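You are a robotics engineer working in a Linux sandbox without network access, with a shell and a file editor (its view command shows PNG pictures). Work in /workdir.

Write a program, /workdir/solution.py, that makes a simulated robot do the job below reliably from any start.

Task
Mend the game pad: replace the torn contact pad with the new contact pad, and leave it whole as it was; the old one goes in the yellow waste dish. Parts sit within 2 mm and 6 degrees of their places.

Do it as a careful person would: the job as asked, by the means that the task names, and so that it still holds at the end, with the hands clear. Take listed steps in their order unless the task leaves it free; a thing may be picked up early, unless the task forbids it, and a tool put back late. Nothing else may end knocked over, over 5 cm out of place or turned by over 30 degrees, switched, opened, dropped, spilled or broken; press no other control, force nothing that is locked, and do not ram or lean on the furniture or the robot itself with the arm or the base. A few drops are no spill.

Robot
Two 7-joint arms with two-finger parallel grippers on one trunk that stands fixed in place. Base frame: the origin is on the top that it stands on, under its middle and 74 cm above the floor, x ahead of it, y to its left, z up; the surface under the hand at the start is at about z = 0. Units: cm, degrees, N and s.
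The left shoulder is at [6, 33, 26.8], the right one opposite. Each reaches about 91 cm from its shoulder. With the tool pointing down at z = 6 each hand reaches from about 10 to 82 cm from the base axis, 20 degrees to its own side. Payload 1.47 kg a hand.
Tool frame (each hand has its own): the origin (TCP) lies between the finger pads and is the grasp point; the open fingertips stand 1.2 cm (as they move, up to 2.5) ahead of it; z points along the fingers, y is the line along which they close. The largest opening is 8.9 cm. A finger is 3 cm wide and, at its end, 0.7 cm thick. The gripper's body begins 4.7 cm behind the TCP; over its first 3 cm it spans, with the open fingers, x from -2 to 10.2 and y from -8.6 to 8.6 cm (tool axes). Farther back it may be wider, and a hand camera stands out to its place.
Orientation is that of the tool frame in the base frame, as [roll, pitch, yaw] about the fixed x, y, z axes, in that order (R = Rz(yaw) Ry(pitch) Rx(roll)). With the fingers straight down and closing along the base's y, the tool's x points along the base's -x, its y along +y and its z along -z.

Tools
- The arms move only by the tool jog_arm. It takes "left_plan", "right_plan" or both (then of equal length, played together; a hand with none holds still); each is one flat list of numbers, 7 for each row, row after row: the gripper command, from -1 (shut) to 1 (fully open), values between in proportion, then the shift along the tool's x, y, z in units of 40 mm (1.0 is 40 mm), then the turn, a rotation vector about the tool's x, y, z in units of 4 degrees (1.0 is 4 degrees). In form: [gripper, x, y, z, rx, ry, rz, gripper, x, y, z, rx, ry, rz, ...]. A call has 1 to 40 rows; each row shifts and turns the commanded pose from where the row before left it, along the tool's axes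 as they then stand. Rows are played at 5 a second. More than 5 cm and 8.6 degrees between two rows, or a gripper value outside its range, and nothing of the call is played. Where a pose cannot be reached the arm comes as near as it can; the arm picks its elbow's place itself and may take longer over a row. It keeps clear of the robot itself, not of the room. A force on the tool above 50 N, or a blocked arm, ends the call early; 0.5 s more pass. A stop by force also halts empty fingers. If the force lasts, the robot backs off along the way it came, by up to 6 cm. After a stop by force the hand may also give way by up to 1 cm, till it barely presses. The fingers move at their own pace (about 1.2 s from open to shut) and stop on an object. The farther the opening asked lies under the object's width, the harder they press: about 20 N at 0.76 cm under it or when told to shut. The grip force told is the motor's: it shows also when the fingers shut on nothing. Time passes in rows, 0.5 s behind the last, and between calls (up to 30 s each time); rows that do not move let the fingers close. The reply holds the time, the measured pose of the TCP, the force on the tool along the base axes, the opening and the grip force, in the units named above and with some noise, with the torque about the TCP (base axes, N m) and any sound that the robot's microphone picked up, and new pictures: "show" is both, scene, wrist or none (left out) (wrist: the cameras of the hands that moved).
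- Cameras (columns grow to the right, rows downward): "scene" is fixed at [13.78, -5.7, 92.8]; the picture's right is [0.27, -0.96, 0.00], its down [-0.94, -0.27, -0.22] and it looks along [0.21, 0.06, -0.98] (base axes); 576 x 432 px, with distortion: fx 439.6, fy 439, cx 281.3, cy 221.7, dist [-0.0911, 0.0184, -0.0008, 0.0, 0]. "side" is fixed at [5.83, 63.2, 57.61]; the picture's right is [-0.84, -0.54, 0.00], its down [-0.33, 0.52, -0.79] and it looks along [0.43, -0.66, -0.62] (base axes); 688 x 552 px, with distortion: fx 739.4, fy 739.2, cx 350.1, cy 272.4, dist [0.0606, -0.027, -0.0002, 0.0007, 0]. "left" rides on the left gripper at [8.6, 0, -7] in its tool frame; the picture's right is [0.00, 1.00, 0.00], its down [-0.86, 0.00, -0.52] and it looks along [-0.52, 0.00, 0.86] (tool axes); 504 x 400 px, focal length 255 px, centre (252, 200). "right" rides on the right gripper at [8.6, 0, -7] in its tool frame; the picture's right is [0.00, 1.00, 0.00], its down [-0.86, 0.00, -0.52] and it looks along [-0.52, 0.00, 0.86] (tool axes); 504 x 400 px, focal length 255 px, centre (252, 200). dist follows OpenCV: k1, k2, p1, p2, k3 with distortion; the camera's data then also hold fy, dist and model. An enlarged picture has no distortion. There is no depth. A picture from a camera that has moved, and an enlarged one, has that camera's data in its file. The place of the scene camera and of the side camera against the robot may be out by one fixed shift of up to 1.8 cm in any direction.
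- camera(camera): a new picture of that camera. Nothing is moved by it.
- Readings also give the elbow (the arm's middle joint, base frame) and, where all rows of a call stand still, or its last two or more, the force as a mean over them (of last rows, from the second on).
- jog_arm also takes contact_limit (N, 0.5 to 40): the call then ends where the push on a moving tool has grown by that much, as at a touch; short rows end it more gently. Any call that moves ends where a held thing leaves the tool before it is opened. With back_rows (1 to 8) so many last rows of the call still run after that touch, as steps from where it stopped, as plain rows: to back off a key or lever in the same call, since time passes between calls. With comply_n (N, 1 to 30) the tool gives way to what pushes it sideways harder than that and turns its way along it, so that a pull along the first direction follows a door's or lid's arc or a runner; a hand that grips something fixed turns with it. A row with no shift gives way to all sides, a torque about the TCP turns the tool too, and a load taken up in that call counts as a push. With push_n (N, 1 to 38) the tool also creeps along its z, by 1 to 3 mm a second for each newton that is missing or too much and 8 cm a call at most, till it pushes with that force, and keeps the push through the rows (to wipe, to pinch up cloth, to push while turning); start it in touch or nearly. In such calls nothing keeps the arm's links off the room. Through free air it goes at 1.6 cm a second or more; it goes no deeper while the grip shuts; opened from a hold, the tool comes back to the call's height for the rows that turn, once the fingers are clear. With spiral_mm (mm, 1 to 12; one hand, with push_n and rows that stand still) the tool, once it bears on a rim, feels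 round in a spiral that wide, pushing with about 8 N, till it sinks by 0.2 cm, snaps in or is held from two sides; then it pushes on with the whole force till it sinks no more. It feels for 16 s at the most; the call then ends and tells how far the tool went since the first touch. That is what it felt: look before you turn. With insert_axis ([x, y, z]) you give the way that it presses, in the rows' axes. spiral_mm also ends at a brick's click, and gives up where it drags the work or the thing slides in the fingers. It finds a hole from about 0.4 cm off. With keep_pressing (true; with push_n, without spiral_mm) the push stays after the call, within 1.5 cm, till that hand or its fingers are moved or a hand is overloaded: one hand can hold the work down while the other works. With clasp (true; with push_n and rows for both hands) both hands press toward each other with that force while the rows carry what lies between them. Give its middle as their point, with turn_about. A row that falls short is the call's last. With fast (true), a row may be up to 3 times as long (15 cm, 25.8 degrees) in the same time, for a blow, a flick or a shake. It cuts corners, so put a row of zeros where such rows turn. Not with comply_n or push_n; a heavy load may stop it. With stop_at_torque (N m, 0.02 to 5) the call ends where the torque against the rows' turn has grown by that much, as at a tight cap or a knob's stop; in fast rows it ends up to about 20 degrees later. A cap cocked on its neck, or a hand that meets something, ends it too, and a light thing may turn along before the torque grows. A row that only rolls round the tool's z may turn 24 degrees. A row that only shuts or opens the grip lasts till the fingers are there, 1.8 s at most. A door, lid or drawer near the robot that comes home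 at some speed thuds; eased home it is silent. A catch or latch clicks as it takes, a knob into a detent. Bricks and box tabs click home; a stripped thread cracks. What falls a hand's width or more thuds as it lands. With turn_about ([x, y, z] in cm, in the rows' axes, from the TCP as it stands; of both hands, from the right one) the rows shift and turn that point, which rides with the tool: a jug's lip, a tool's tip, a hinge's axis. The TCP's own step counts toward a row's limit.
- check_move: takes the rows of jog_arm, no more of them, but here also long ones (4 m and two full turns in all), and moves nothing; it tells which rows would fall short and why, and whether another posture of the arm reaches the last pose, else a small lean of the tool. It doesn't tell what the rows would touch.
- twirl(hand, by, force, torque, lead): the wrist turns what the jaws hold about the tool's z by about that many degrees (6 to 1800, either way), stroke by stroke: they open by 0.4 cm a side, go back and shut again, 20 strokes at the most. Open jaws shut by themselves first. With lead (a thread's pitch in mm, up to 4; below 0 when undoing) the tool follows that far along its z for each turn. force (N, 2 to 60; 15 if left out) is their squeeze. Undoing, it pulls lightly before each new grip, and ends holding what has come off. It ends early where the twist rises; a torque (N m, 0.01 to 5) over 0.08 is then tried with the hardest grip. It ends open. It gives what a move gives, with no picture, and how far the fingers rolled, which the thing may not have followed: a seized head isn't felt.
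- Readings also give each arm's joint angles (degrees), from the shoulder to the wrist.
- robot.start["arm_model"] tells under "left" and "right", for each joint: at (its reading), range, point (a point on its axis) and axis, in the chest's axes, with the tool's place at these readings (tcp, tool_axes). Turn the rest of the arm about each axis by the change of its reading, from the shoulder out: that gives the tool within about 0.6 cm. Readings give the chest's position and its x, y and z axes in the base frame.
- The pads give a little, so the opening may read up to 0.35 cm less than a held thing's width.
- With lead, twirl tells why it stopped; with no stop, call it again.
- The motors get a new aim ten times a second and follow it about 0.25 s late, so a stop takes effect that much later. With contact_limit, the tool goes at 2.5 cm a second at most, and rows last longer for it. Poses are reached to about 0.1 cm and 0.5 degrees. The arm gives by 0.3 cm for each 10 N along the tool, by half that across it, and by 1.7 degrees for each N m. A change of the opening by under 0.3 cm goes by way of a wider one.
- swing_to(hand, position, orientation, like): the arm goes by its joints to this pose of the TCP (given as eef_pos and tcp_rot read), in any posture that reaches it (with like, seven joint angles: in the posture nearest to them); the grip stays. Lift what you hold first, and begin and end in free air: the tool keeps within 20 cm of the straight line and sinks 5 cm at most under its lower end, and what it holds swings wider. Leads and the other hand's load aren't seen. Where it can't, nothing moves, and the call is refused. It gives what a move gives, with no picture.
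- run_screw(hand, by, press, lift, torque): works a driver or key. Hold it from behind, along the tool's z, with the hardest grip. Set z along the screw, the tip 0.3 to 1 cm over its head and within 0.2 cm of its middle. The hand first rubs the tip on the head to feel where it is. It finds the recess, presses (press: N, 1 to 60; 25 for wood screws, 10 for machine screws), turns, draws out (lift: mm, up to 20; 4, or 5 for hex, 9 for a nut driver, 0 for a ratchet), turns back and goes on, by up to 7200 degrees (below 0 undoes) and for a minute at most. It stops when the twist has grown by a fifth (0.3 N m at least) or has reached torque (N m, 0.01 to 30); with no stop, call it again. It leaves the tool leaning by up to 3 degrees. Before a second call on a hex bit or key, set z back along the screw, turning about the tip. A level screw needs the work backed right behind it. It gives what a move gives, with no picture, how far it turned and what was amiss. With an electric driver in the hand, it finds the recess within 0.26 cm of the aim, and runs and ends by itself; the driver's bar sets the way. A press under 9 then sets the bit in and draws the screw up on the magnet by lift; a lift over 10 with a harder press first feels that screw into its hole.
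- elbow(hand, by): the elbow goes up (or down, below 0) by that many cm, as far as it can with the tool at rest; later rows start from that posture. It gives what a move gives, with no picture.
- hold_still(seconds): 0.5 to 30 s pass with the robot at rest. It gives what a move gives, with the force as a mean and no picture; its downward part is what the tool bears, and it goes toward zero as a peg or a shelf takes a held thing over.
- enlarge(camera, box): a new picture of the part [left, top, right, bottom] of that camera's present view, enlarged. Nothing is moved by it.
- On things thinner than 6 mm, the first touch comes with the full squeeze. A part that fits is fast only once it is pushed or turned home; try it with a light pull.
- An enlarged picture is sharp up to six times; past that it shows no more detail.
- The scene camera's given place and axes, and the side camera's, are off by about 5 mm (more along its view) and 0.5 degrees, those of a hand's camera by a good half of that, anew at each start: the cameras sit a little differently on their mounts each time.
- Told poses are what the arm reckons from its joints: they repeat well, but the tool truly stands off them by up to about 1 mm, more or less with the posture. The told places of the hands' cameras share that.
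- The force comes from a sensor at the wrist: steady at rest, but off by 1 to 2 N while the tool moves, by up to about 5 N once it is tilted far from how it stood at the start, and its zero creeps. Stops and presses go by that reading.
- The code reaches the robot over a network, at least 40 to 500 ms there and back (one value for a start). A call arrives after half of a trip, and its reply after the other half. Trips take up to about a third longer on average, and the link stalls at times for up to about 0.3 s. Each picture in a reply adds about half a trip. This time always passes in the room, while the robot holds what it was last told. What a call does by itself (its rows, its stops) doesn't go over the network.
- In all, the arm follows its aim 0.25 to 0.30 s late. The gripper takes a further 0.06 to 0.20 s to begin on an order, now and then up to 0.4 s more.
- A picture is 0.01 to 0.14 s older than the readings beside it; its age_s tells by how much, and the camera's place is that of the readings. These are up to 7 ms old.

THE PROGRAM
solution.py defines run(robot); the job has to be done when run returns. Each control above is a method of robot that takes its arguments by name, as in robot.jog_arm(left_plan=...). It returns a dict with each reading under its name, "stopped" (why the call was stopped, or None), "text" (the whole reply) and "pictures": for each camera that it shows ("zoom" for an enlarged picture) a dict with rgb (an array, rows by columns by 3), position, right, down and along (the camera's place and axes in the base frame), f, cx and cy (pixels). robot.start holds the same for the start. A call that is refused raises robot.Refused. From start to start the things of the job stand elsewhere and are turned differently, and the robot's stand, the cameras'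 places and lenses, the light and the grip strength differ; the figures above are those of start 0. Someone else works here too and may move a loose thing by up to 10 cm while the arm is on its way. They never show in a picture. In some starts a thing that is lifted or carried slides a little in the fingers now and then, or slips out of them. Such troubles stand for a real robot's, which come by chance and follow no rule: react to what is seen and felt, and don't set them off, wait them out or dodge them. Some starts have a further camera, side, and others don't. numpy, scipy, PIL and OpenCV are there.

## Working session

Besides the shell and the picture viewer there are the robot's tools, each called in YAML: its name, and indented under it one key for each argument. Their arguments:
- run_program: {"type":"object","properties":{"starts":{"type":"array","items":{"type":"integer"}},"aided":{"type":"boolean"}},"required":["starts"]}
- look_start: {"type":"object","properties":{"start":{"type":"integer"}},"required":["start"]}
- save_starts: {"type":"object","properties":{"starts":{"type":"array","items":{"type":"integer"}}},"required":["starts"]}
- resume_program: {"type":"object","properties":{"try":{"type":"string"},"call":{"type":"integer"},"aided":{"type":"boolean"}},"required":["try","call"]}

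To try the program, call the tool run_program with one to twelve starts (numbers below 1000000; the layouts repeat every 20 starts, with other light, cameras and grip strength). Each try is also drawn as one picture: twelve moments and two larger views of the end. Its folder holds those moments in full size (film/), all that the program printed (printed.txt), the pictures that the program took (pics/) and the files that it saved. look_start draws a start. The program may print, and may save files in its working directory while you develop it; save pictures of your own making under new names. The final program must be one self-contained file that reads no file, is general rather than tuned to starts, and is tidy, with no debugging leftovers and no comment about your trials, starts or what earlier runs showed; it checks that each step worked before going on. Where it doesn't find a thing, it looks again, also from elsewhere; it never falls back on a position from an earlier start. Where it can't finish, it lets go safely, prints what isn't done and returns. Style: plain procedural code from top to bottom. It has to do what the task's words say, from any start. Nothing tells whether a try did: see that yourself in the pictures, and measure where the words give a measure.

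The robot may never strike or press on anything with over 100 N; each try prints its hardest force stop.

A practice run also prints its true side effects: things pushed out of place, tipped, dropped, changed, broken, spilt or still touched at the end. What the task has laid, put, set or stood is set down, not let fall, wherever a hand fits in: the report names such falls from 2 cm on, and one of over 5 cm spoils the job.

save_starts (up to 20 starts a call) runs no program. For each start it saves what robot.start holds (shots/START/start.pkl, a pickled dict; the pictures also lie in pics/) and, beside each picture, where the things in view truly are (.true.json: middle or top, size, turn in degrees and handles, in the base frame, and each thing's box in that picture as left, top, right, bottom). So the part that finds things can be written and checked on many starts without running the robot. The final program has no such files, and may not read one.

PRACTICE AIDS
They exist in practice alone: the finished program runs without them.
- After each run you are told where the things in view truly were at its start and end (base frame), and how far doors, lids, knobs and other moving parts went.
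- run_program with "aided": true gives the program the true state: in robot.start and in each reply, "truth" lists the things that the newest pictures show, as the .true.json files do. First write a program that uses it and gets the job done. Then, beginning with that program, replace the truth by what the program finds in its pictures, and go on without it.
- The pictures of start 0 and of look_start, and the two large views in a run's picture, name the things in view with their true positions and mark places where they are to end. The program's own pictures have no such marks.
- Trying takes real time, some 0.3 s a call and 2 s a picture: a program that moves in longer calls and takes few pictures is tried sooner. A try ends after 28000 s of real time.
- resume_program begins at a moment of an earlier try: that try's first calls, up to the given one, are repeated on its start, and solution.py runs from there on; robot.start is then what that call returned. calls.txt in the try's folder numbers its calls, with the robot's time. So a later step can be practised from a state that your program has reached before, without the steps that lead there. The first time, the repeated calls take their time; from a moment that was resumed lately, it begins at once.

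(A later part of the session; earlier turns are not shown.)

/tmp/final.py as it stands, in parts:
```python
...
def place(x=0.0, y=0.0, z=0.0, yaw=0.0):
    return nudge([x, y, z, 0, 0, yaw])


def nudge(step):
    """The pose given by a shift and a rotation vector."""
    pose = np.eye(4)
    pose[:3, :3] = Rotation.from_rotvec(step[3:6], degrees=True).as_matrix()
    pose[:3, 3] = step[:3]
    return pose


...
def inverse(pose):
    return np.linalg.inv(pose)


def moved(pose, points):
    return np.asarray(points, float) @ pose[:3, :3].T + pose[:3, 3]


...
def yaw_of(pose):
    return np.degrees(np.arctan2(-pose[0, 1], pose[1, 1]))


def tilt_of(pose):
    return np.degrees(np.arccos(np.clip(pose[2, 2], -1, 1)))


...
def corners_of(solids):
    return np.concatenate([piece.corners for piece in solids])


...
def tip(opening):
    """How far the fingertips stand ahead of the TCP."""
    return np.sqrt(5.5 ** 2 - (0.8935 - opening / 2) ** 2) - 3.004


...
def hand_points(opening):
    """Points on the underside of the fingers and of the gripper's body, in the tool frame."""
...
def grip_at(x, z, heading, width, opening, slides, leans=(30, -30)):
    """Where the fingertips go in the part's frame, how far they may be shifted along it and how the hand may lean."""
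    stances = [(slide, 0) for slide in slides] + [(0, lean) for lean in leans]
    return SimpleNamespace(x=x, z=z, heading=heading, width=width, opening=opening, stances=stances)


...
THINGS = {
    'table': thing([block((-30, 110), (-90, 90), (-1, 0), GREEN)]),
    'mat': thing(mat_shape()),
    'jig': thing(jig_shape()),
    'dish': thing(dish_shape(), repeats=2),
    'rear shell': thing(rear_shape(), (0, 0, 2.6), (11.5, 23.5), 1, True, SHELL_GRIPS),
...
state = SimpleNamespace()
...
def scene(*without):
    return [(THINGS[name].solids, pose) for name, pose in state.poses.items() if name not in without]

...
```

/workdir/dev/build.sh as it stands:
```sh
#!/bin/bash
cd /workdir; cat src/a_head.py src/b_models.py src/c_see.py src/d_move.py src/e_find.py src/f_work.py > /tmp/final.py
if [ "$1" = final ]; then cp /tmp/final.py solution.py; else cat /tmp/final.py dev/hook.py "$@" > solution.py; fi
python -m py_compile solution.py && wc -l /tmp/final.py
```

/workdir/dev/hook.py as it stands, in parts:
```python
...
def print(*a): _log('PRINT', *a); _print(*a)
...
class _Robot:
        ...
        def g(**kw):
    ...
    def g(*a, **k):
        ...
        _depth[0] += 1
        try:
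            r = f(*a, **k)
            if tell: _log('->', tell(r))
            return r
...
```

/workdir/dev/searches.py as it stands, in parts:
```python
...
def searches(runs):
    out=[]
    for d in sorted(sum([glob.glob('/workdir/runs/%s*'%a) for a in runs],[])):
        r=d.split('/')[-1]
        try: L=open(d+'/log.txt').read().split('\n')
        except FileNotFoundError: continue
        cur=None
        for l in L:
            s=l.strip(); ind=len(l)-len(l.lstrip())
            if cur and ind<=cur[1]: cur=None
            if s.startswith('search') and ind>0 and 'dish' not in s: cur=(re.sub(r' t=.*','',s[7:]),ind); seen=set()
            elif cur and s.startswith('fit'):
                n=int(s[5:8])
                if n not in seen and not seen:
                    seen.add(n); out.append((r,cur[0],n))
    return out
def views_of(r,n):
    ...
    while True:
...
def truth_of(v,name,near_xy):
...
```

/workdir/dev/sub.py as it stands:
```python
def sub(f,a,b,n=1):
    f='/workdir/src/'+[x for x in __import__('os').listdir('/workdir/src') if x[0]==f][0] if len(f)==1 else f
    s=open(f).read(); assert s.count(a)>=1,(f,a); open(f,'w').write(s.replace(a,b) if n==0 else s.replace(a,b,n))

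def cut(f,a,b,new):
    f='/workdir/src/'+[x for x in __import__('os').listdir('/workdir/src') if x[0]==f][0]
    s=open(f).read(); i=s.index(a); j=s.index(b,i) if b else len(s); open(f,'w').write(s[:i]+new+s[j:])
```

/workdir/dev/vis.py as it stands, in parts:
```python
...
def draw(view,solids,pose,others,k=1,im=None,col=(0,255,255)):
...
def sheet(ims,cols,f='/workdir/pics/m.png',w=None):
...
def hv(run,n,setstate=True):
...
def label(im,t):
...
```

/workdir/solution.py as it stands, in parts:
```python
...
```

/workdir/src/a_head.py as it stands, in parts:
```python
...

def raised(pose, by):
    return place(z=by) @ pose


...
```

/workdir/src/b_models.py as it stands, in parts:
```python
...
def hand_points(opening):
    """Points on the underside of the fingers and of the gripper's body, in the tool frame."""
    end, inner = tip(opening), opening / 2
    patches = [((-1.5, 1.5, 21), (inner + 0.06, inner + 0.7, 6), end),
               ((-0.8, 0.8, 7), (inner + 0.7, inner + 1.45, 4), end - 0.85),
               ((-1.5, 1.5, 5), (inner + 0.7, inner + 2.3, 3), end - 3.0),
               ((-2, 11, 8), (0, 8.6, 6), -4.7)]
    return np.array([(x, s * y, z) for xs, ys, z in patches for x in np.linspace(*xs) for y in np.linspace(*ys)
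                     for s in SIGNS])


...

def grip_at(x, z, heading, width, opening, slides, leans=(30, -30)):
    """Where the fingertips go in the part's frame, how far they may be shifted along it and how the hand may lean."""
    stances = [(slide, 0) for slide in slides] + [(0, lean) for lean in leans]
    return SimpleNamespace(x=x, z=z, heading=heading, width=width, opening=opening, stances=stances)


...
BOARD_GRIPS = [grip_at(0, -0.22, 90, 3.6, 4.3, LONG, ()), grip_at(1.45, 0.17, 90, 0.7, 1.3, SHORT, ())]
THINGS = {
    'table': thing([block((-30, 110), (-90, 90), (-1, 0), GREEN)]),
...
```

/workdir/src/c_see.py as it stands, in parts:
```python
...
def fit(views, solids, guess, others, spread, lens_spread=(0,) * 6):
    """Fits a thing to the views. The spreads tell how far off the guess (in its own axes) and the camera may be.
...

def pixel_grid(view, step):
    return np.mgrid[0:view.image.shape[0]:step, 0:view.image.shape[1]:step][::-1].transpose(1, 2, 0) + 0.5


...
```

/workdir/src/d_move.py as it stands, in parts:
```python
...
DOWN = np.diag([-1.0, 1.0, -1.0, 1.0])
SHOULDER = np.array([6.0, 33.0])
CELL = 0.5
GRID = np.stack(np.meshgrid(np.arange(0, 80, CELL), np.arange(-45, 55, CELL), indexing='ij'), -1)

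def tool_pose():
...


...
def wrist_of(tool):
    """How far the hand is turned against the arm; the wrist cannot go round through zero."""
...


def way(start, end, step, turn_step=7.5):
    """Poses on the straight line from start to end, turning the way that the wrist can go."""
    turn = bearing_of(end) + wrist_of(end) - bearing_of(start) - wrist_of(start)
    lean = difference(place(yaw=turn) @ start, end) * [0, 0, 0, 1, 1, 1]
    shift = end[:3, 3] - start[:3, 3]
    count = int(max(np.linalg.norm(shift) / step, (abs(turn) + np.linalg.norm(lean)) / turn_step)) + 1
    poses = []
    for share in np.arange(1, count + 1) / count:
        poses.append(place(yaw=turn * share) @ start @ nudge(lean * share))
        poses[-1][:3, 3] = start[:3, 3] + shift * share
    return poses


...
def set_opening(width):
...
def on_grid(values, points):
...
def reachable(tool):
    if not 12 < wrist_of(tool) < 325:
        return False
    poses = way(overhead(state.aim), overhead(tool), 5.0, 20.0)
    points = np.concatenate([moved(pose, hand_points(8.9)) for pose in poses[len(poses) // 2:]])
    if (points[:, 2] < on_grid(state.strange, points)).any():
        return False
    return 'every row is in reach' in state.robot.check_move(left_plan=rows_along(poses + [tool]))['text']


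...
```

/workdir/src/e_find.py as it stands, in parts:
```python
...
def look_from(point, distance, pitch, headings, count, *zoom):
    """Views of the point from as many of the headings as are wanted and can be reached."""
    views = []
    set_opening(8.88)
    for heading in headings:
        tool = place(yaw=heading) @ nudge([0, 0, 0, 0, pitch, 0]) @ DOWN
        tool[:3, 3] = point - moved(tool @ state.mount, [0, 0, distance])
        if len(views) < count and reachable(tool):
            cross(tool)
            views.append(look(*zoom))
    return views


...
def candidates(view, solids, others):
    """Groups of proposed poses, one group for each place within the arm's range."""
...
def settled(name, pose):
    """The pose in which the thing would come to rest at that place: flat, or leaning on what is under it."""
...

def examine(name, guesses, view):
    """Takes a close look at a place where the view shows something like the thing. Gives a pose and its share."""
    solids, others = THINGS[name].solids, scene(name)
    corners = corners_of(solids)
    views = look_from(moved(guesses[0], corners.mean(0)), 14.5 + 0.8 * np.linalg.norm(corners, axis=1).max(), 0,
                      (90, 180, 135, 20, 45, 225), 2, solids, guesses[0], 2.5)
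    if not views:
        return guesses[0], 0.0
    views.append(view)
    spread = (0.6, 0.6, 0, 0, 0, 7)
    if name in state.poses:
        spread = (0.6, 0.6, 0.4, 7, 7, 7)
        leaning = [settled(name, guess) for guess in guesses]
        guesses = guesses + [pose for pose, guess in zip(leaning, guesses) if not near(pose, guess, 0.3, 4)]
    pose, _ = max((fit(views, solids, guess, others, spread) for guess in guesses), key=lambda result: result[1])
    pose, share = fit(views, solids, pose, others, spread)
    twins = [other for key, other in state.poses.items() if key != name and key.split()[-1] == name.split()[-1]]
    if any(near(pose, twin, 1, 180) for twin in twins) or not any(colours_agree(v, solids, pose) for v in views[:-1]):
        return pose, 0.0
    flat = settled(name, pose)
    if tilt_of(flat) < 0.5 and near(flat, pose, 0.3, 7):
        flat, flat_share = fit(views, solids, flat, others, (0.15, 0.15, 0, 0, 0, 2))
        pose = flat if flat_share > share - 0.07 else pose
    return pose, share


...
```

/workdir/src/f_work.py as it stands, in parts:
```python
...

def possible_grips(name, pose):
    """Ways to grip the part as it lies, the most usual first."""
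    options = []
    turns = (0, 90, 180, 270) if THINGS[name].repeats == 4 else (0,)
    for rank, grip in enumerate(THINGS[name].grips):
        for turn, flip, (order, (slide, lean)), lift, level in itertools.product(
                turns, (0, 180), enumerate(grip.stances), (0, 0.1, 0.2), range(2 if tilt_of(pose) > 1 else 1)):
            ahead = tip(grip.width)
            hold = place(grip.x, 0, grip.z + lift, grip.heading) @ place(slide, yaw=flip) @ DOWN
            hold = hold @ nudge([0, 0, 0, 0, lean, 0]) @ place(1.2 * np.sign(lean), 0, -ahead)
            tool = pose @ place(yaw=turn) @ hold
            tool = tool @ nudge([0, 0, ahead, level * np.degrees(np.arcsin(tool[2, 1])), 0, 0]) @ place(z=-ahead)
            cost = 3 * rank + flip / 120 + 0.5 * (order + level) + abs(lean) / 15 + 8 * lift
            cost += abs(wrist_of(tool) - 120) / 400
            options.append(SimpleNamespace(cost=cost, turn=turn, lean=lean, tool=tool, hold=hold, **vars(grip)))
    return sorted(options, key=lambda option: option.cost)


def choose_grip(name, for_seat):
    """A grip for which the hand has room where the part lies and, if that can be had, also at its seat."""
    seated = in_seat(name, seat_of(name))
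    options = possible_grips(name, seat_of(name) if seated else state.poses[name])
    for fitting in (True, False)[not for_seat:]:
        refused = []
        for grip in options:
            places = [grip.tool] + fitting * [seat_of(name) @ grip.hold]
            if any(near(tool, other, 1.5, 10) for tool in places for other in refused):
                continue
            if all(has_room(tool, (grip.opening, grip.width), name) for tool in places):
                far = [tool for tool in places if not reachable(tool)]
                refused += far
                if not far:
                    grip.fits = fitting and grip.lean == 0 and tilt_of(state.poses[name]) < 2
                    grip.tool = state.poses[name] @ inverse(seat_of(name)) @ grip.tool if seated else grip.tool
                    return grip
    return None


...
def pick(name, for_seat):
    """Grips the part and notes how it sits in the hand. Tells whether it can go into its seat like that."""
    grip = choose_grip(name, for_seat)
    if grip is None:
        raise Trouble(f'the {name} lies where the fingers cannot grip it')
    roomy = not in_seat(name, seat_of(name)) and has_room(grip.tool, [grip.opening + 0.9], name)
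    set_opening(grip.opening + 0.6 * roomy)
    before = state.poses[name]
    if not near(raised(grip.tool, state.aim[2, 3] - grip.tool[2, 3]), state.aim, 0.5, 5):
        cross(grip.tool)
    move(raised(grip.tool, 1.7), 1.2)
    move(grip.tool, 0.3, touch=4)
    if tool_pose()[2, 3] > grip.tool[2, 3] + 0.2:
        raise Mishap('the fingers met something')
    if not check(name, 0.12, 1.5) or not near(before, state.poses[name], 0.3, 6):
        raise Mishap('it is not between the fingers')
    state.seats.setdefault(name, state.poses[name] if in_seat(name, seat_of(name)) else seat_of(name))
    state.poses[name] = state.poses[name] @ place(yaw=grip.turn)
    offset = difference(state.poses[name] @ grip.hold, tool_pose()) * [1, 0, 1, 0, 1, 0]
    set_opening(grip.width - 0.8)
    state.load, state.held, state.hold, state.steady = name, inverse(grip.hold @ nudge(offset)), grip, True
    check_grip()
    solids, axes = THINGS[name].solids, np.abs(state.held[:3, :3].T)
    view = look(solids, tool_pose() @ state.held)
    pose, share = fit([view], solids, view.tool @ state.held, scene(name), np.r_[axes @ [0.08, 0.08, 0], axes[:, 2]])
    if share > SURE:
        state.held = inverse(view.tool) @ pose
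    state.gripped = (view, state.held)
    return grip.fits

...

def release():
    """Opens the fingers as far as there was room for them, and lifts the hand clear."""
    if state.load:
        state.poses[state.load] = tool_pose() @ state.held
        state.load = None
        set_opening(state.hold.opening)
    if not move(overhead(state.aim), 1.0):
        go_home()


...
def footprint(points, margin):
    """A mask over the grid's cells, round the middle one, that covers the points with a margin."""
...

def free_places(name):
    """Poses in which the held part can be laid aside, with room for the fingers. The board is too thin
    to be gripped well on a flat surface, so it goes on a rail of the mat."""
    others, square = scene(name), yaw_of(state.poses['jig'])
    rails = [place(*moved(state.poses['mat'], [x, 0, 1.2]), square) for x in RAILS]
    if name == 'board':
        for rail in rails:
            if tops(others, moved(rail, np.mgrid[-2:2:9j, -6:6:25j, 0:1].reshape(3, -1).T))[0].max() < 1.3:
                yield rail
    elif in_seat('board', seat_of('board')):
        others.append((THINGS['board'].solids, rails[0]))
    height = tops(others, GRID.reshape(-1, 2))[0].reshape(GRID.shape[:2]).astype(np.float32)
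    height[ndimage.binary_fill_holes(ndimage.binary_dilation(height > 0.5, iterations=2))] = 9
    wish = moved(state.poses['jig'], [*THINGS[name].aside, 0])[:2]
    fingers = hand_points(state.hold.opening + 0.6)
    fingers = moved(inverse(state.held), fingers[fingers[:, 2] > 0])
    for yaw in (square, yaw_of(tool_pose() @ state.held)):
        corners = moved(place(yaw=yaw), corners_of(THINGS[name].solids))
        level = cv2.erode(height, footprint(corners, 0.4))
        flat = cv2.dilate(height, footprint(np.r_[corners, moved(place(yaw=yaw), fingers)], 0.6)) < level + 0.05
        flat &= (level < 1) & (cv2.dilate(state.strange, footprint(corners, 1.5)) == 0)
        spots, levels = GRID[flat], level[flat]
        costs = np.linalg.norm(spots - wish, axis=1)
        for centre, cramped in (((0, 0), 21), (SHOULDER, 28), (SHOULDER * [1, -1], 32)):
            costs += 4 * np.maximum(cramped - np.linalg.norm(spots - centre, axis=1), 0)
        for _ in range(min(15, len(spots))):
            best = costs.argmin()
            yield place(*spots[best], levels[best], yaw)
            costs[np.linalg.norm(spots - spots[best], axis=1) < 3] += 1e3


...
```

View /workdir/pics/m.png

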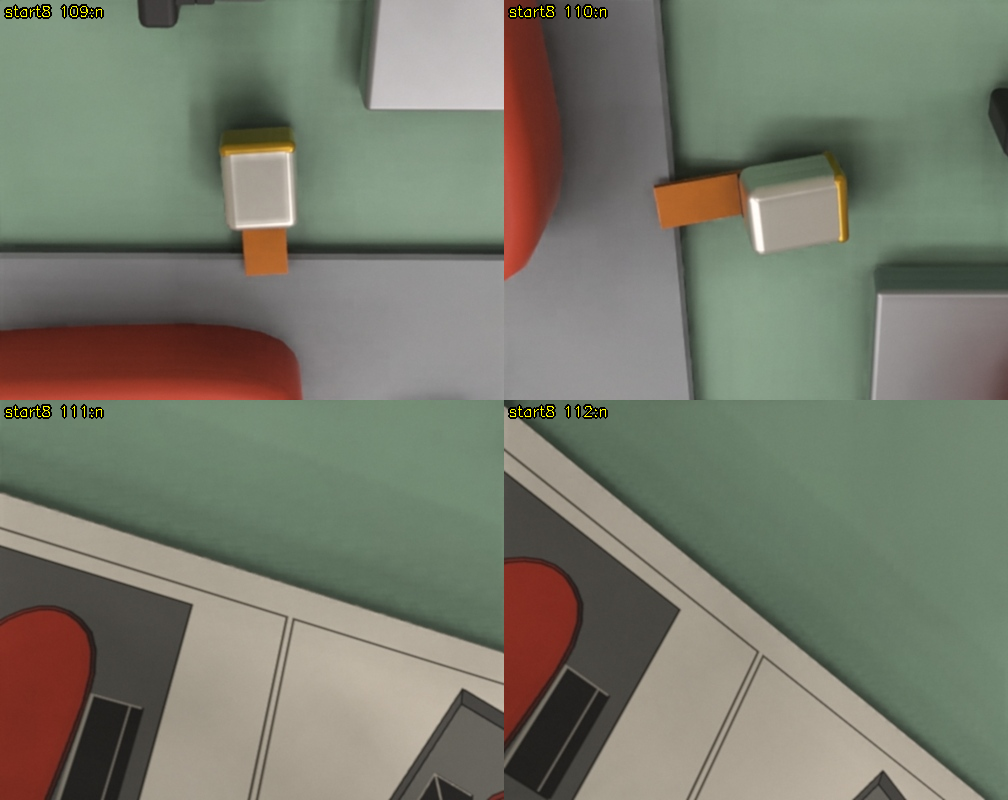

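```bash
cd /workdir && cat > /tmp/ed.py <<'EOF'
exec(open('/workdir/dev/sub.py').read())
sub('d', "if (points[:, 2] < on_grid(state.strange, points)).any():", "if (points[:, 2] < on_grid(state.strange, points) + 1.5).any():")
sub('e', "[0] < 1\n", "[0] < 0.6\n")
# hand model
sub('b', '''    """Points on the underside of the fingers and of the gripper's body, in the tool frame."""''', '''    """Points on the underside of the fingers, of the gripper's body and of the wrist, in the tool frame."""''')
sub('b', "((-2, 11, 8), (0, 8.6, 6), -4.7)]", "((-2, 11, 8), (0, 8.6, 6), -4.7)] + [((-6, 6, 2), (0, 4, 3), -z) for z in range(12, 24, 2)]")
cut('b', "def grip_at(", "THINGS = {", '''def grip_at(x, depths, heading, width, opening, slides, leans=(30, -30)):
    """Where the fingertips go in the part's frame, at best and at the least, how far they may be shifted
    along the part and how the hand may lean."""
    stances = [(slide, 0) for slide in slides] + [(0, lean) for lean in leans]
    return SimpleNamespace(x=x, depths=depths, heading=heading, width=width, opening=opening, stances=stances)


SHORT, MEDIUM, LONG = (0, -0.6, 0.6), (0, -0.6, 0.6, -1.2, 1.2), (0, -1.2, 1.2, -2.5, 2.5, -4, 4)
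PAD_GRIPS = [grip_at(0, (0.25, 0.45), 90, 2.8, 3.15, MEDIUM)]
CELL_GRIPS = [grip_at(0, (0.25, 0.55), 90, 3.2, 4.0, MEDIUM), grip_at(0, (0.25, 0.55), 0, 2.6, 3.4, MEDIUM)]
KEY_GRIPS = [grip_at(0.8, (0.5, 1.1), 0, 2.4, 3.1, (1.1, 0.5, -0.1, -0.9))]
MOTOR_GRIPS = [grip_at(0, (0.5, 0.8), 0, 1.6, 2.4, MEDIUM)]
SHELL_GRIPS = [grip_at(0, (0.6, 1.05), 90, 5.0, 6.5, SHORT, ())]
FRAME_GRIPS = [grip_at(0, (0.09, 0.36), 90, 3.6, 4.3, LONG, ())]
BOARD_GRIPS = [grip_at(0, (-0.22, 0.02), 90, 3.6, 4.3, LONG, ()), grip_at(1.45, (0.17, 0.26), 90, 0.7, 1.3, SHORT, ())]
''')
sub('d', "def way(", '''def lean_of(tool):
    """How far the hand leans, counted positive with its camera side up."""
    return (np.degrees(np.arctan2(tool[2, 0], -tool[2, 2])) + 160) % 360 - 160


def way(''')
sub('d', "CELL = 0.5\n", "LEANS = (-32, 67)\nCELL = 0.5\n")
cut('f', "def possible_grips(", "def choose_grip(", '''def gripping_spot(name, pose, grip):
    """The frame in which the fingertips meet the part: y along their closing, z upward even if it has toppled."""
    if tilt_of(pose) < 30:
        return pose @ place(grip.x, 0, grip.depths[0], grip.heading)
    corners = corners_of(THINGS[name].solids)
    spot = pose @ place(grip.x, 0, corners[:, 2].max() / 2, grip.heading)
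    spot = spot @ pitched(np.degrees(np.arctan2(spot[2, 0], spot[2, 2])))
    return spot @ place(z=moved(inverse(spot) @ pose, corners)[:, 2].min() + 0.25)


def possible_grips(name, pose):
    """Ways to grip the part as it lies, the most usual first. If it has toppled, those come first
    with which the hand can turn it farthest toward upright."""
    options = []
    turns = (0, 90, 180, 270) if THINGS[name].repeats == 4 else (0,)
    for (rank, grip), turn in itertools.product(enumerate(THINGS[name].grips), turns):
        spot = gripping_spot(name, pose @ place(yaw=turn), grip)
        slope = abs(spot[2, 1])
        for flip, (order, (slide, lean)), lift, level in itertools.product(
                (0, 180), enumerate(grip.stances), np.linspace(0, 1, 4), (False, True)[:1 + (slope > 0.02)]):
            tips = spot @ place(slide, 0, lift * np.ptp(grip.depths), flip) @ DOWN
            hand = place(-0.8 * np.sign(lean)) @ pitched(lean) @ place(1.5 * np.sign(lean), 0, -tip(grip.width))
            hold = inverse(pose @ place(yaw=turn)) @ tips @ hand
            if level:
                tips = raised(tips @ nudge([0, 0, 0, np.degrees(np.arcsin(tips[2, 1])), 0, 0]), -slope * grip.width / 2)
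            cost = 3 * rank + flip / 120 + 0.5 * (order + level) + abs(lean) / 15 + 2.4 * lift + 4 * slope
            cost += abs(wrist_of(tips) - 120) / 400 + abs(lean_of(hold) - np.clip(lean_of(hold), *LEANS)) / 4
            if slope < (0.45 if level else 0.6):
                options.append(SimpleNamespace(cost=cost, turn=turn, lean=lean, tool=tips @ hand, hold=hold, **vars(grip)))
    return sorted(options, key=lambda option: option.cost)


''')
sub('a', "def raised(", '''def pitched(by):
    return nudge([0, 0, 0, 0, by, 0])


def raised(''')
sub('e', "place(yaw=heading) @ nudge([0, 0, 0, 0, pitch, 0]) @ DOWN", "place(yaw=heading) @ pitched(pitch) @ DOWN")
sub('f', "    for fitting in (True, False)[not for_seat:]:", "    for fitting in (True, False) if for_seat and tilt_of(state.poses[name]) < 2 else (False,):")
sub('f', "grip.fits = fitting and grip.lean == 0 and tilt_of(state.poses[name]) < 2", "grip.fits = fitting and grip.lean == 0")
sub('f', "    state.load, state.held, state.hold, state.steady = name, inverse(grip.hold @ nudge(offset)), grip, True\n",
 "    state.load, state.held, state.hold = name, inverse(grip.hold @ nudge(offset)), grip\n    state.steady = tilt_of(before) < 4\n")
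sub('f', "    release()\n    state.poses[name] = goal\n", "    release()\n    state.poses[name] = settled(name, goal)\n")
cut('f', "    fingers = hand_points(state.hold.opening + 0.6)", "        spots, levels = GRID[flat]", '''    hand = moved(inverse(state.held), hand_points(state.hold.opening + 0.6))
    for attitude in attitudes(square):
        corners, fingers = moved(attitude, corners_of(THINGS[name].solids)), moved(attitude, hand)
        level = cv2.erode(height, footprint(corners, 0.4))
        flat = cv2.dilate(height, footprint(np.r_[corners, fingers[fingers[:, 2] < 2.5]], 0.6)) < level + 0.05
        flat &= (level < 1) & (cv2.dilate(state.strange, footprint(corners, 1.5)) == 0)
''')
sub('f', "yield place(*spots[best], levels[best], yaw)", "yield place(*spots[best], levels[best]) @ attitude")
sub('f', "def free_places(", '''def attitudes(square):
    """How the held part can be set down at the origin. One that was gripped toppled comes as near
    to upright as the hand can lean, so that it falls on to its underside or on to a side next to that."""
    lean = lean_of(inverse(state.held))
    poses = [place(yaw=square), place(yaw=yaw_of(tool_pose() @ state.held))]
    if abs(lean) > 35:
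        poses = [place(yaw=yaw) @ DOWN @ pitched(np.clip(lean, *LEANS)) @ state.held for yaw in (90, 180, 135)]
    points = np.r_[corners_of(THINGS[state.load].solids), moved(inverse(state.held), hand_points(state.hold.width))]
    return [place(-pose[0, 3], -pose[1, 3], -moved(pose, points)[:, 2].min()) @ pose for pose in poses]


def free_places(''')
sub('f', "    set_opening(grip.opening + 0.6 * roomy)\n", "    set_opening(grip.opening + 0.6 * roomy)\n")
# vision
sub('e', "def examine(", '''def toppled(solids, pose, upright):
    """Poses that a small thing could have if it has fallen over: the pose upside down, and tumbles of the upright one."""
    corners = corners_of(solids)
    middle = (corners.min(0) + corners.max(0)) / 2
    poses = [pose @ place(*middle) @ nudge([0, 0, 0, 180, 0, 0]) @ place(*-middle)]
    for yaw, pitch in itertools.product(range(0, 360, 45), range(45, 360, 45)):
        tumble = place(yaw=yaw) @ pitched(pitch) @ place(*-middle)
        poses.append(upright @ place(*middle[:2], -moved(tumble, corners)[:, 2].min()) @ tumble)
    return poses


def examine(''')
cut('e', "    pose, _ = max((fit(views", "    twins =", '''    pose, share = best_fit(views, solids, guesses, others, spread)
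    if name in state.poses and np.ptp(corners, axis=0).max() < 4 and share < 0.8:
        fallen, fallen_share = best_fit(views, solids, toppled(solids, pose, guesses[0]), others, spread)
        if fallen_share > share + 0.1:
            pose, share = fallen, fallen_share
''')
sub('c', "def pixel_grid(", '''def best_fit(views, solids, guesses, others, spread):
    pose, _ = max((fit(views, solids, guess, others, spread) for guess in guesses), key=lambda result: result[1])
    return fit(views, solids, pose, others, spread)


def pixel_grid(''')
EOF
python /tmp/ed.py && dev/build.sh && cat > /tmp/t.py <<'EOF'
exec(open('/workdir/dev/searches.py').read())
def S(p): return '(%.2f %.2f %.2f y%.0f t%.0f)'%(*p[:3,3],yaw_of(p),tilt_of(p))
seen=set()
for r,name,n in searches(['021','023_start22','023_start26','023_start28','023_start31','025','026','027']):
    if (r,name) in seen or name in ('frame','board','rear shell'): continue
    seen.add((r,name))
    L=[x for x in hv(r,n).fits if x[4]>1]
    if not L: n+=2
    o,c=views_of(r,n); c=c[-2:]
    L=[x for x in c[-1].fits if x[4]>1]
    if not L: continue
    f=L[0]; t=truth_of(c[-1],name,f[2][:2,3])
    solids=THINGS[name].solids; others=scene(name)
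    groups=candidates(o,solids,others)
    if not groups: print(r,name,'no candidates'); continue
    k=int(np.argmin([np.linalg.norm(g[0][:2,3]-f[1][:2,3]) for g in groups])); g=groups[k][:8]
    sp=(0.6,0.6,0.4,7,7,7); t0=time.time()
    A=best_fit(c+[o],solids,g,others,sp); B=best_fit(c+[o],solids,toppled(solids,A[0],g[0]),others,sp)
    print(r,name,'up %.2f'%A[1],S(A[0]),'fallen %.2f'%B[1],S(B[0]),t and (t['centre'],t.get('tilt')),'%.0fs'%(time.time()-t0),'<<<' if B[1]>A[1]+.1 else '',flush=True)
EOF
python /tmp/t.py
```

```text
1225 /tmp/final.py
021_start0 left motor up 0.74 (49.46 16.06 0.00 y2 t6) fallen 0.61 (49.51 16.19 1.04 y179 t176) ([50.4, 16.2, 0.8], 0) 8s 
021_start12 left key up 0.89 (41.32 11.83 -0.02 y-2 t2) fallen 0.59 (41.31 11.87 1.75 y178 t178) ([41.3, 12.0, 0.9], 0) 8s 
021_start6 right motor up 0.81 (17.89 -6.25 -0.13 y1 t3) fallen 0.60 (17.85 -6.21 1.01 y-179 t178) ([18.7, -6.2, 0.8], 0) 9s 
023_start22 cell up 0.93 (37.96 6.08 0.01 y-0 t1) fallen 0.93 (37.95 6.06 0.81 y-0 t179) None 10s 
023_start26 left motor up 0.86 (48.95 15.80 0.10 y0 t4) fallen 0.84 (48.96 15.86 0.07 y-0 t2) None 8s 
023_start26 left key up 0.87 (51.50 13.43 0.05 y-11 t1) fallen 0.60 (51.49 13.44 1.84 y169 t179) None 10s 
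023_start28 right motor up 0.79 (19.92 1.03 0.00 y1 t1) fallen 0.45 (19.89 1.04 1.18 y-180 t177) None 9s 
023_start28 cell up 0.92 (43.01 10.90 0.00 y0 t1) fallen 0.92 (43.00 10.88 0.80 y0 t179) None 10s 
023_start31 torn pad up 0.88 (22.69 -15.08 0.43 y-59 t1) fallen 0.92 (22.69 -15.08 0.90 y31 t179) None 11s 
023_start31 right motor up 0.83 (6.60 -4.68 0.02 y0 t1) fallen 0.54 (6.60 -4.64 1.24 y-179 t177) None 7s 
025_start24 cell up 0.52 (29.93 2.82 0.93 y180 t1) fallen 0.55 (29.95 2.82 1.73 y180 t179) ([28.2, 11.0, 4.1], 5) 2s 
025_start27 cell up 0.90 (41.75 1.03 0.02 y177 t1) fallen 0.91 (41.74 1.02 0.82 y-3 t179) ([41.7, 1.0, 0.4], 0) 9s 
025_start27 left key up 0.39 (39.84 0.64 -0.30 y-7 t9) fallen 0.93 (40.05 0.27 0.21 y-99 t55) ([40.1, 1.0, 0.7], 57) 9s <<<
025_start30 left motor up 0.82 (34.55 15.90 0.02 y-6 t2) fallen 0.51 (34.50 15.92 1.17 y172 t175) ([35.4, 15.8, 0.8], 0) 8s 
025_start30 right key up 0.82 (33.16 -0.56 0.01 y6 t1) fallen 0.71 (33.12 -0.57 1.76 y-174 t178) ([33.2, -0.6, 0.9], 0) 8s 
026_start0 cell up 0.88 (45.29 6.13 0.02 y-1 t2) fallen 0.90 (45.29 6.10 0.82 y-1 t178) ([45.3, 6.1, 0.4], 0) 9s 
026_start0 left motor up 0.84 (48.99 15.92 0.01 y0 t3) fallen 0.50 (48.95 15.98 1.17 y179 t178) ([49.8, 16.0, 0.8], 0) 8s 
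026_start22 torn pad up 0.69 (23.27 -10.71 0.47 y115 t1) fallen 0.82 (23.26 -10.71 0.94 y-65 t180) ([23.3, -10.7, 0.7], 0) 11s <<<
026_start22 left key up 0.91 (34.09 17.82 0.01 y-0 t1) fallen 0.71 (34.09 17.84 1.79 y180 t179) ([34.2, 17.8, 0.9], 0) 9s 
026_start28 cell up 0.86 (40.41 11.21 0.04 y179 t1) fallen 0.87 (40.39 11.20 0.84 y-1 t179) ([40.5, 11.2, 0.4], 0) 10s 
026_start28 left motor up 0.78 (44.03 20.93 0.05 y0 t2) fallen 0.47 (44.01 20.96 1.24 y-179 t178) ([44.9, 20.9, 0.8], 0) 10s 
027_start0 cell up 0.85 (48.05 5.64 0.03 y180 t2) fallen 0.85 (48.03 5.62 0.82 y179 t178) ([48.1, 5.7, 0.4], 0) 10s 
027_start1 cell up 0.85 (38.02 5.57 0.00 y180 t1) fallen 0.86 (38.00 5.56 0.80 y-0 t179) ([38.0, 5.6, 0.4], 0) 9s 
027_start2 torn pad up 0.71 (27.01 9.51 2.47 y-3 t7) fallen 0.70 (27.01 9.57 2.96 y-93 t174) ([26.9, 9.6, 2.7], 7) 11s 
027_start3 cell up 0.81 (48.06 10.80 -0.04 y180 t1) fallen 0.81 (48.05 10.78 0.76 y-0 t179) ([48.1, 10.7, 0.4], 0) 9s 
027_start3 torn pad up 0.60 (36.96 14.99 2.39 y-179 t6) fallen 0.65 (36.97 15.04 2.90 y-89 t175) ([37.0, 15.0, 2.7], 6) 11s 
027_start4 cell up 0.86 (38.01 10.82 -0.01 y-1 t2) fallen 0.88 (38.00 10.81 0.79 y-1 t178) ([38.0, 10.9, 0.4], 0) 10s 
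027_start4 right key up 0.76 (29.07 7.19 2.30 y0 t18) fallen 0.77 (29.07 7.19 2.30 y0 t19) ([29.4, 7.3, 3.2], 19) 9s 
027_start4 torn pad up 0.64 (27.03 15.32 2.29 y90 t0) fallen 0.72 (27.01 15.33 2.76 y-90 t179) ([27.0, 15.4, 2.5], 0) 12s 
027_start5 cell up 0.84 (37.99 10.78 0.01 y0 t2) fallen 0.84 (37.98 10.76 0.81 y-180 t178) ([37.9, 10.8, 0.4], 0) 10s 
027_start5 right motor up 0.83 (37.46 1.44 0.04 y-2 t1) fallen 0.41 (37.43 1.44 1.26 y176 t174) ([38.2, 1.4, 0.8], 0) 8s 
027_start5 left motor up 0.77 (24.48 16.74 2.73 y-33 t27) fallen 0.76 (24.48 16.74 2.73 y-33 t27) ([24.8, 16.5, 3.7], 27) 9s 
027_start7 cell up 0.90 (43.02 0.76 0.03 y-180 t2) fallen 0.90 (43.01 0.73 0.82 y-180 t178) ([43.1, 0.7, 0.4], 0) 9s 
027_start7 torn pad up 0.56 (27.45 -11.76 1.32 y-59 t35) fallen 0.60 (27.59 -12.00 1.72 y122 t145) ([27.5, -11.9, 1.5], 35) 9s 
027_start8 cell up 0.84 (42.93 10.75 -0.04 y179 t1) fallen 0.84 (42.92 10.74 0.76 y179 t179) ([43.0, 10.8, 0.4], 0) 9s 
027_start8 new pad up 0.31 (32.96 2.70 1.82 y-140 t28) fallen 0.83 (33.16 2.35 2.37 y-49 t131) ([33.1, 2.5, 2.3], 130) 9s <<<
027_start8 left motor up 0.33 (38.31 22.17 -0.10 y94 t10) fallen 0.68 (38.32 22.42 1.33 y-85 t167) ([38.3, 23.4, 0.8], 167) 8s <<<
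```

```bash
cd /workdir && cat > /tmp/t.py <<'EOF'
exec(open('/workdir/dev/searches.py').read())
out=[]
for d in sorted(glob.glob('runs/02[367]*')):
    r=d[5:]; L=open(d+'/log.txt').read(); i=L.index('search new pad'); j=L.index('bring rear')
    n=int(re.findall(r'fit v(\d+) new pad',L[i:j])[-1]); v=hv(r,n); p=v.fits[-1][2]
    c=[hv(r,n-1,False),v]; solids=THINGS['new pad'].solids; sp=(0.6,0.6,0.4,7,7,7)
    A=best_fit(c,solids,[p],scene(),sp); B=best_fit(c,solids,toppled(solids,A[0],p)[:1],scene(),sp)
    out.append((round(A[1]/B[1],2),round(A[1],2),round(B[1],2),r,n))
out.sort(); print([tuple(map(str,x)) for x in out[:6]])
ims=[]
for _,_,_,r,n in out[:2]:
    for m in (n-1,n):
        p=hv(r,n).fits[-1][2]; v=hv(r,m); ims.append(label(draw(v,THINGS['new pad'].solids,p,scene(),k=2)[200:600,260:760],r))
sheet(ims,2)
EOF
python /tmp/t.py | tr -d "'"
```

```text
[(0.83, 0.65, 0.78, 027_start7, 11), (1.24, 0.89, 0.72, 023_start22, 10), (1.28, 0.86, 0.67, 026_start12, 11), (1.29, 0.86, 0.67, 027_start0, 11), (1.29, 0.87, 0.67, 026_start26, 11), (1.29, 0.87, 0.68, 023_start24, 10)]
```

View /workdir/pics/m.png

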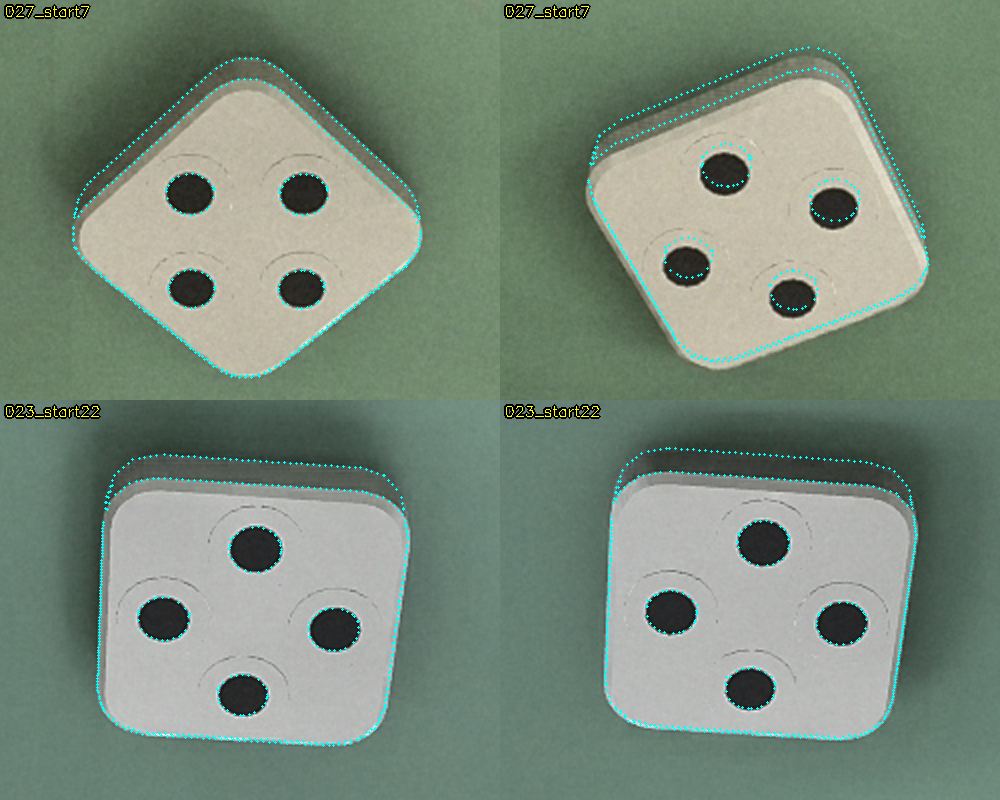

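```bash
cd /workdir; ls; ls dev src runs | head -120; wc -l src/*; cat dev/build.sh
```

```text
__pycache__
dev
pics
runs
shots
solution.py
src
start0
dev:
build.sh
e1.py
e10.py
e11.py
e12.py
e13.py
e14.py
e15.py
e16.py
e17.py
e2.py
e3.py
e4.py
e5.py
e6.py
e7.py
e8.py
e9.py
hook.py
inhand.py
inject.py
kin.py
lib.py
mk.sh
mont.py
moved.py
off.py
pic.py
places.py
pp.py
resume.py
searches.py
sub.py
sum.py
vis.py

runs:
002_start0
003_start0
004_start0
005_start0
006_start0
007_start0
008_start0
009_start0
010_start0
011_start0
011_start1
011_start2
011_start3
011_start4
011_start5
012_start0
013_start0
013_start1
013_start10
013_start11
013_start2
013_start3
013_start4
013_start5
013_start6
013_start7
013_start8
013_start9
014_start4
015_start4
016_start3
017_start12
018_start10
019_start10
020_start10
021_start0
021_start1
021_start12
021_start17
021_start4
021_start6
022_start21
022_start22
022_start23
022_start25
023_start20
023_start22
023_start23
023_start24
023_start26
023_start27
023_start28
023_start29
023_start30
023_start31
024_start11
025_start23
025_start24
025_start27
025_start30
026_start0
026_start12
026_start20
026_start22
026_start26
026_start28
026_start31
026_start6
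027_start0
027_start1
027_start2
027_start3
027_start4
027_start5
027_start7
027_start8
028_start1

src:
a_head.py
b_models.py
c_see.py
  158 src/a_head.py
  176 src/b_models.py
  229 src/c_see.py
  121 src/d_move.py
  198 src/e_find.py
  343 src/f_work.py
 1225 total
#!/bin/bash
cd /workdir; cat src/a_head.py src/b_models.py src/c_see.py src/d_move.py src/e_find.py src/f_work.py > /tmp/final.py
if [ "$1" = final ]; then cp /tmp/final.py solution.py; else cat /tmp/final.py dev/hook.py "$@" > solution.py; fi
python -m py_compile solution.py && wc -l /tmp/final.py
```

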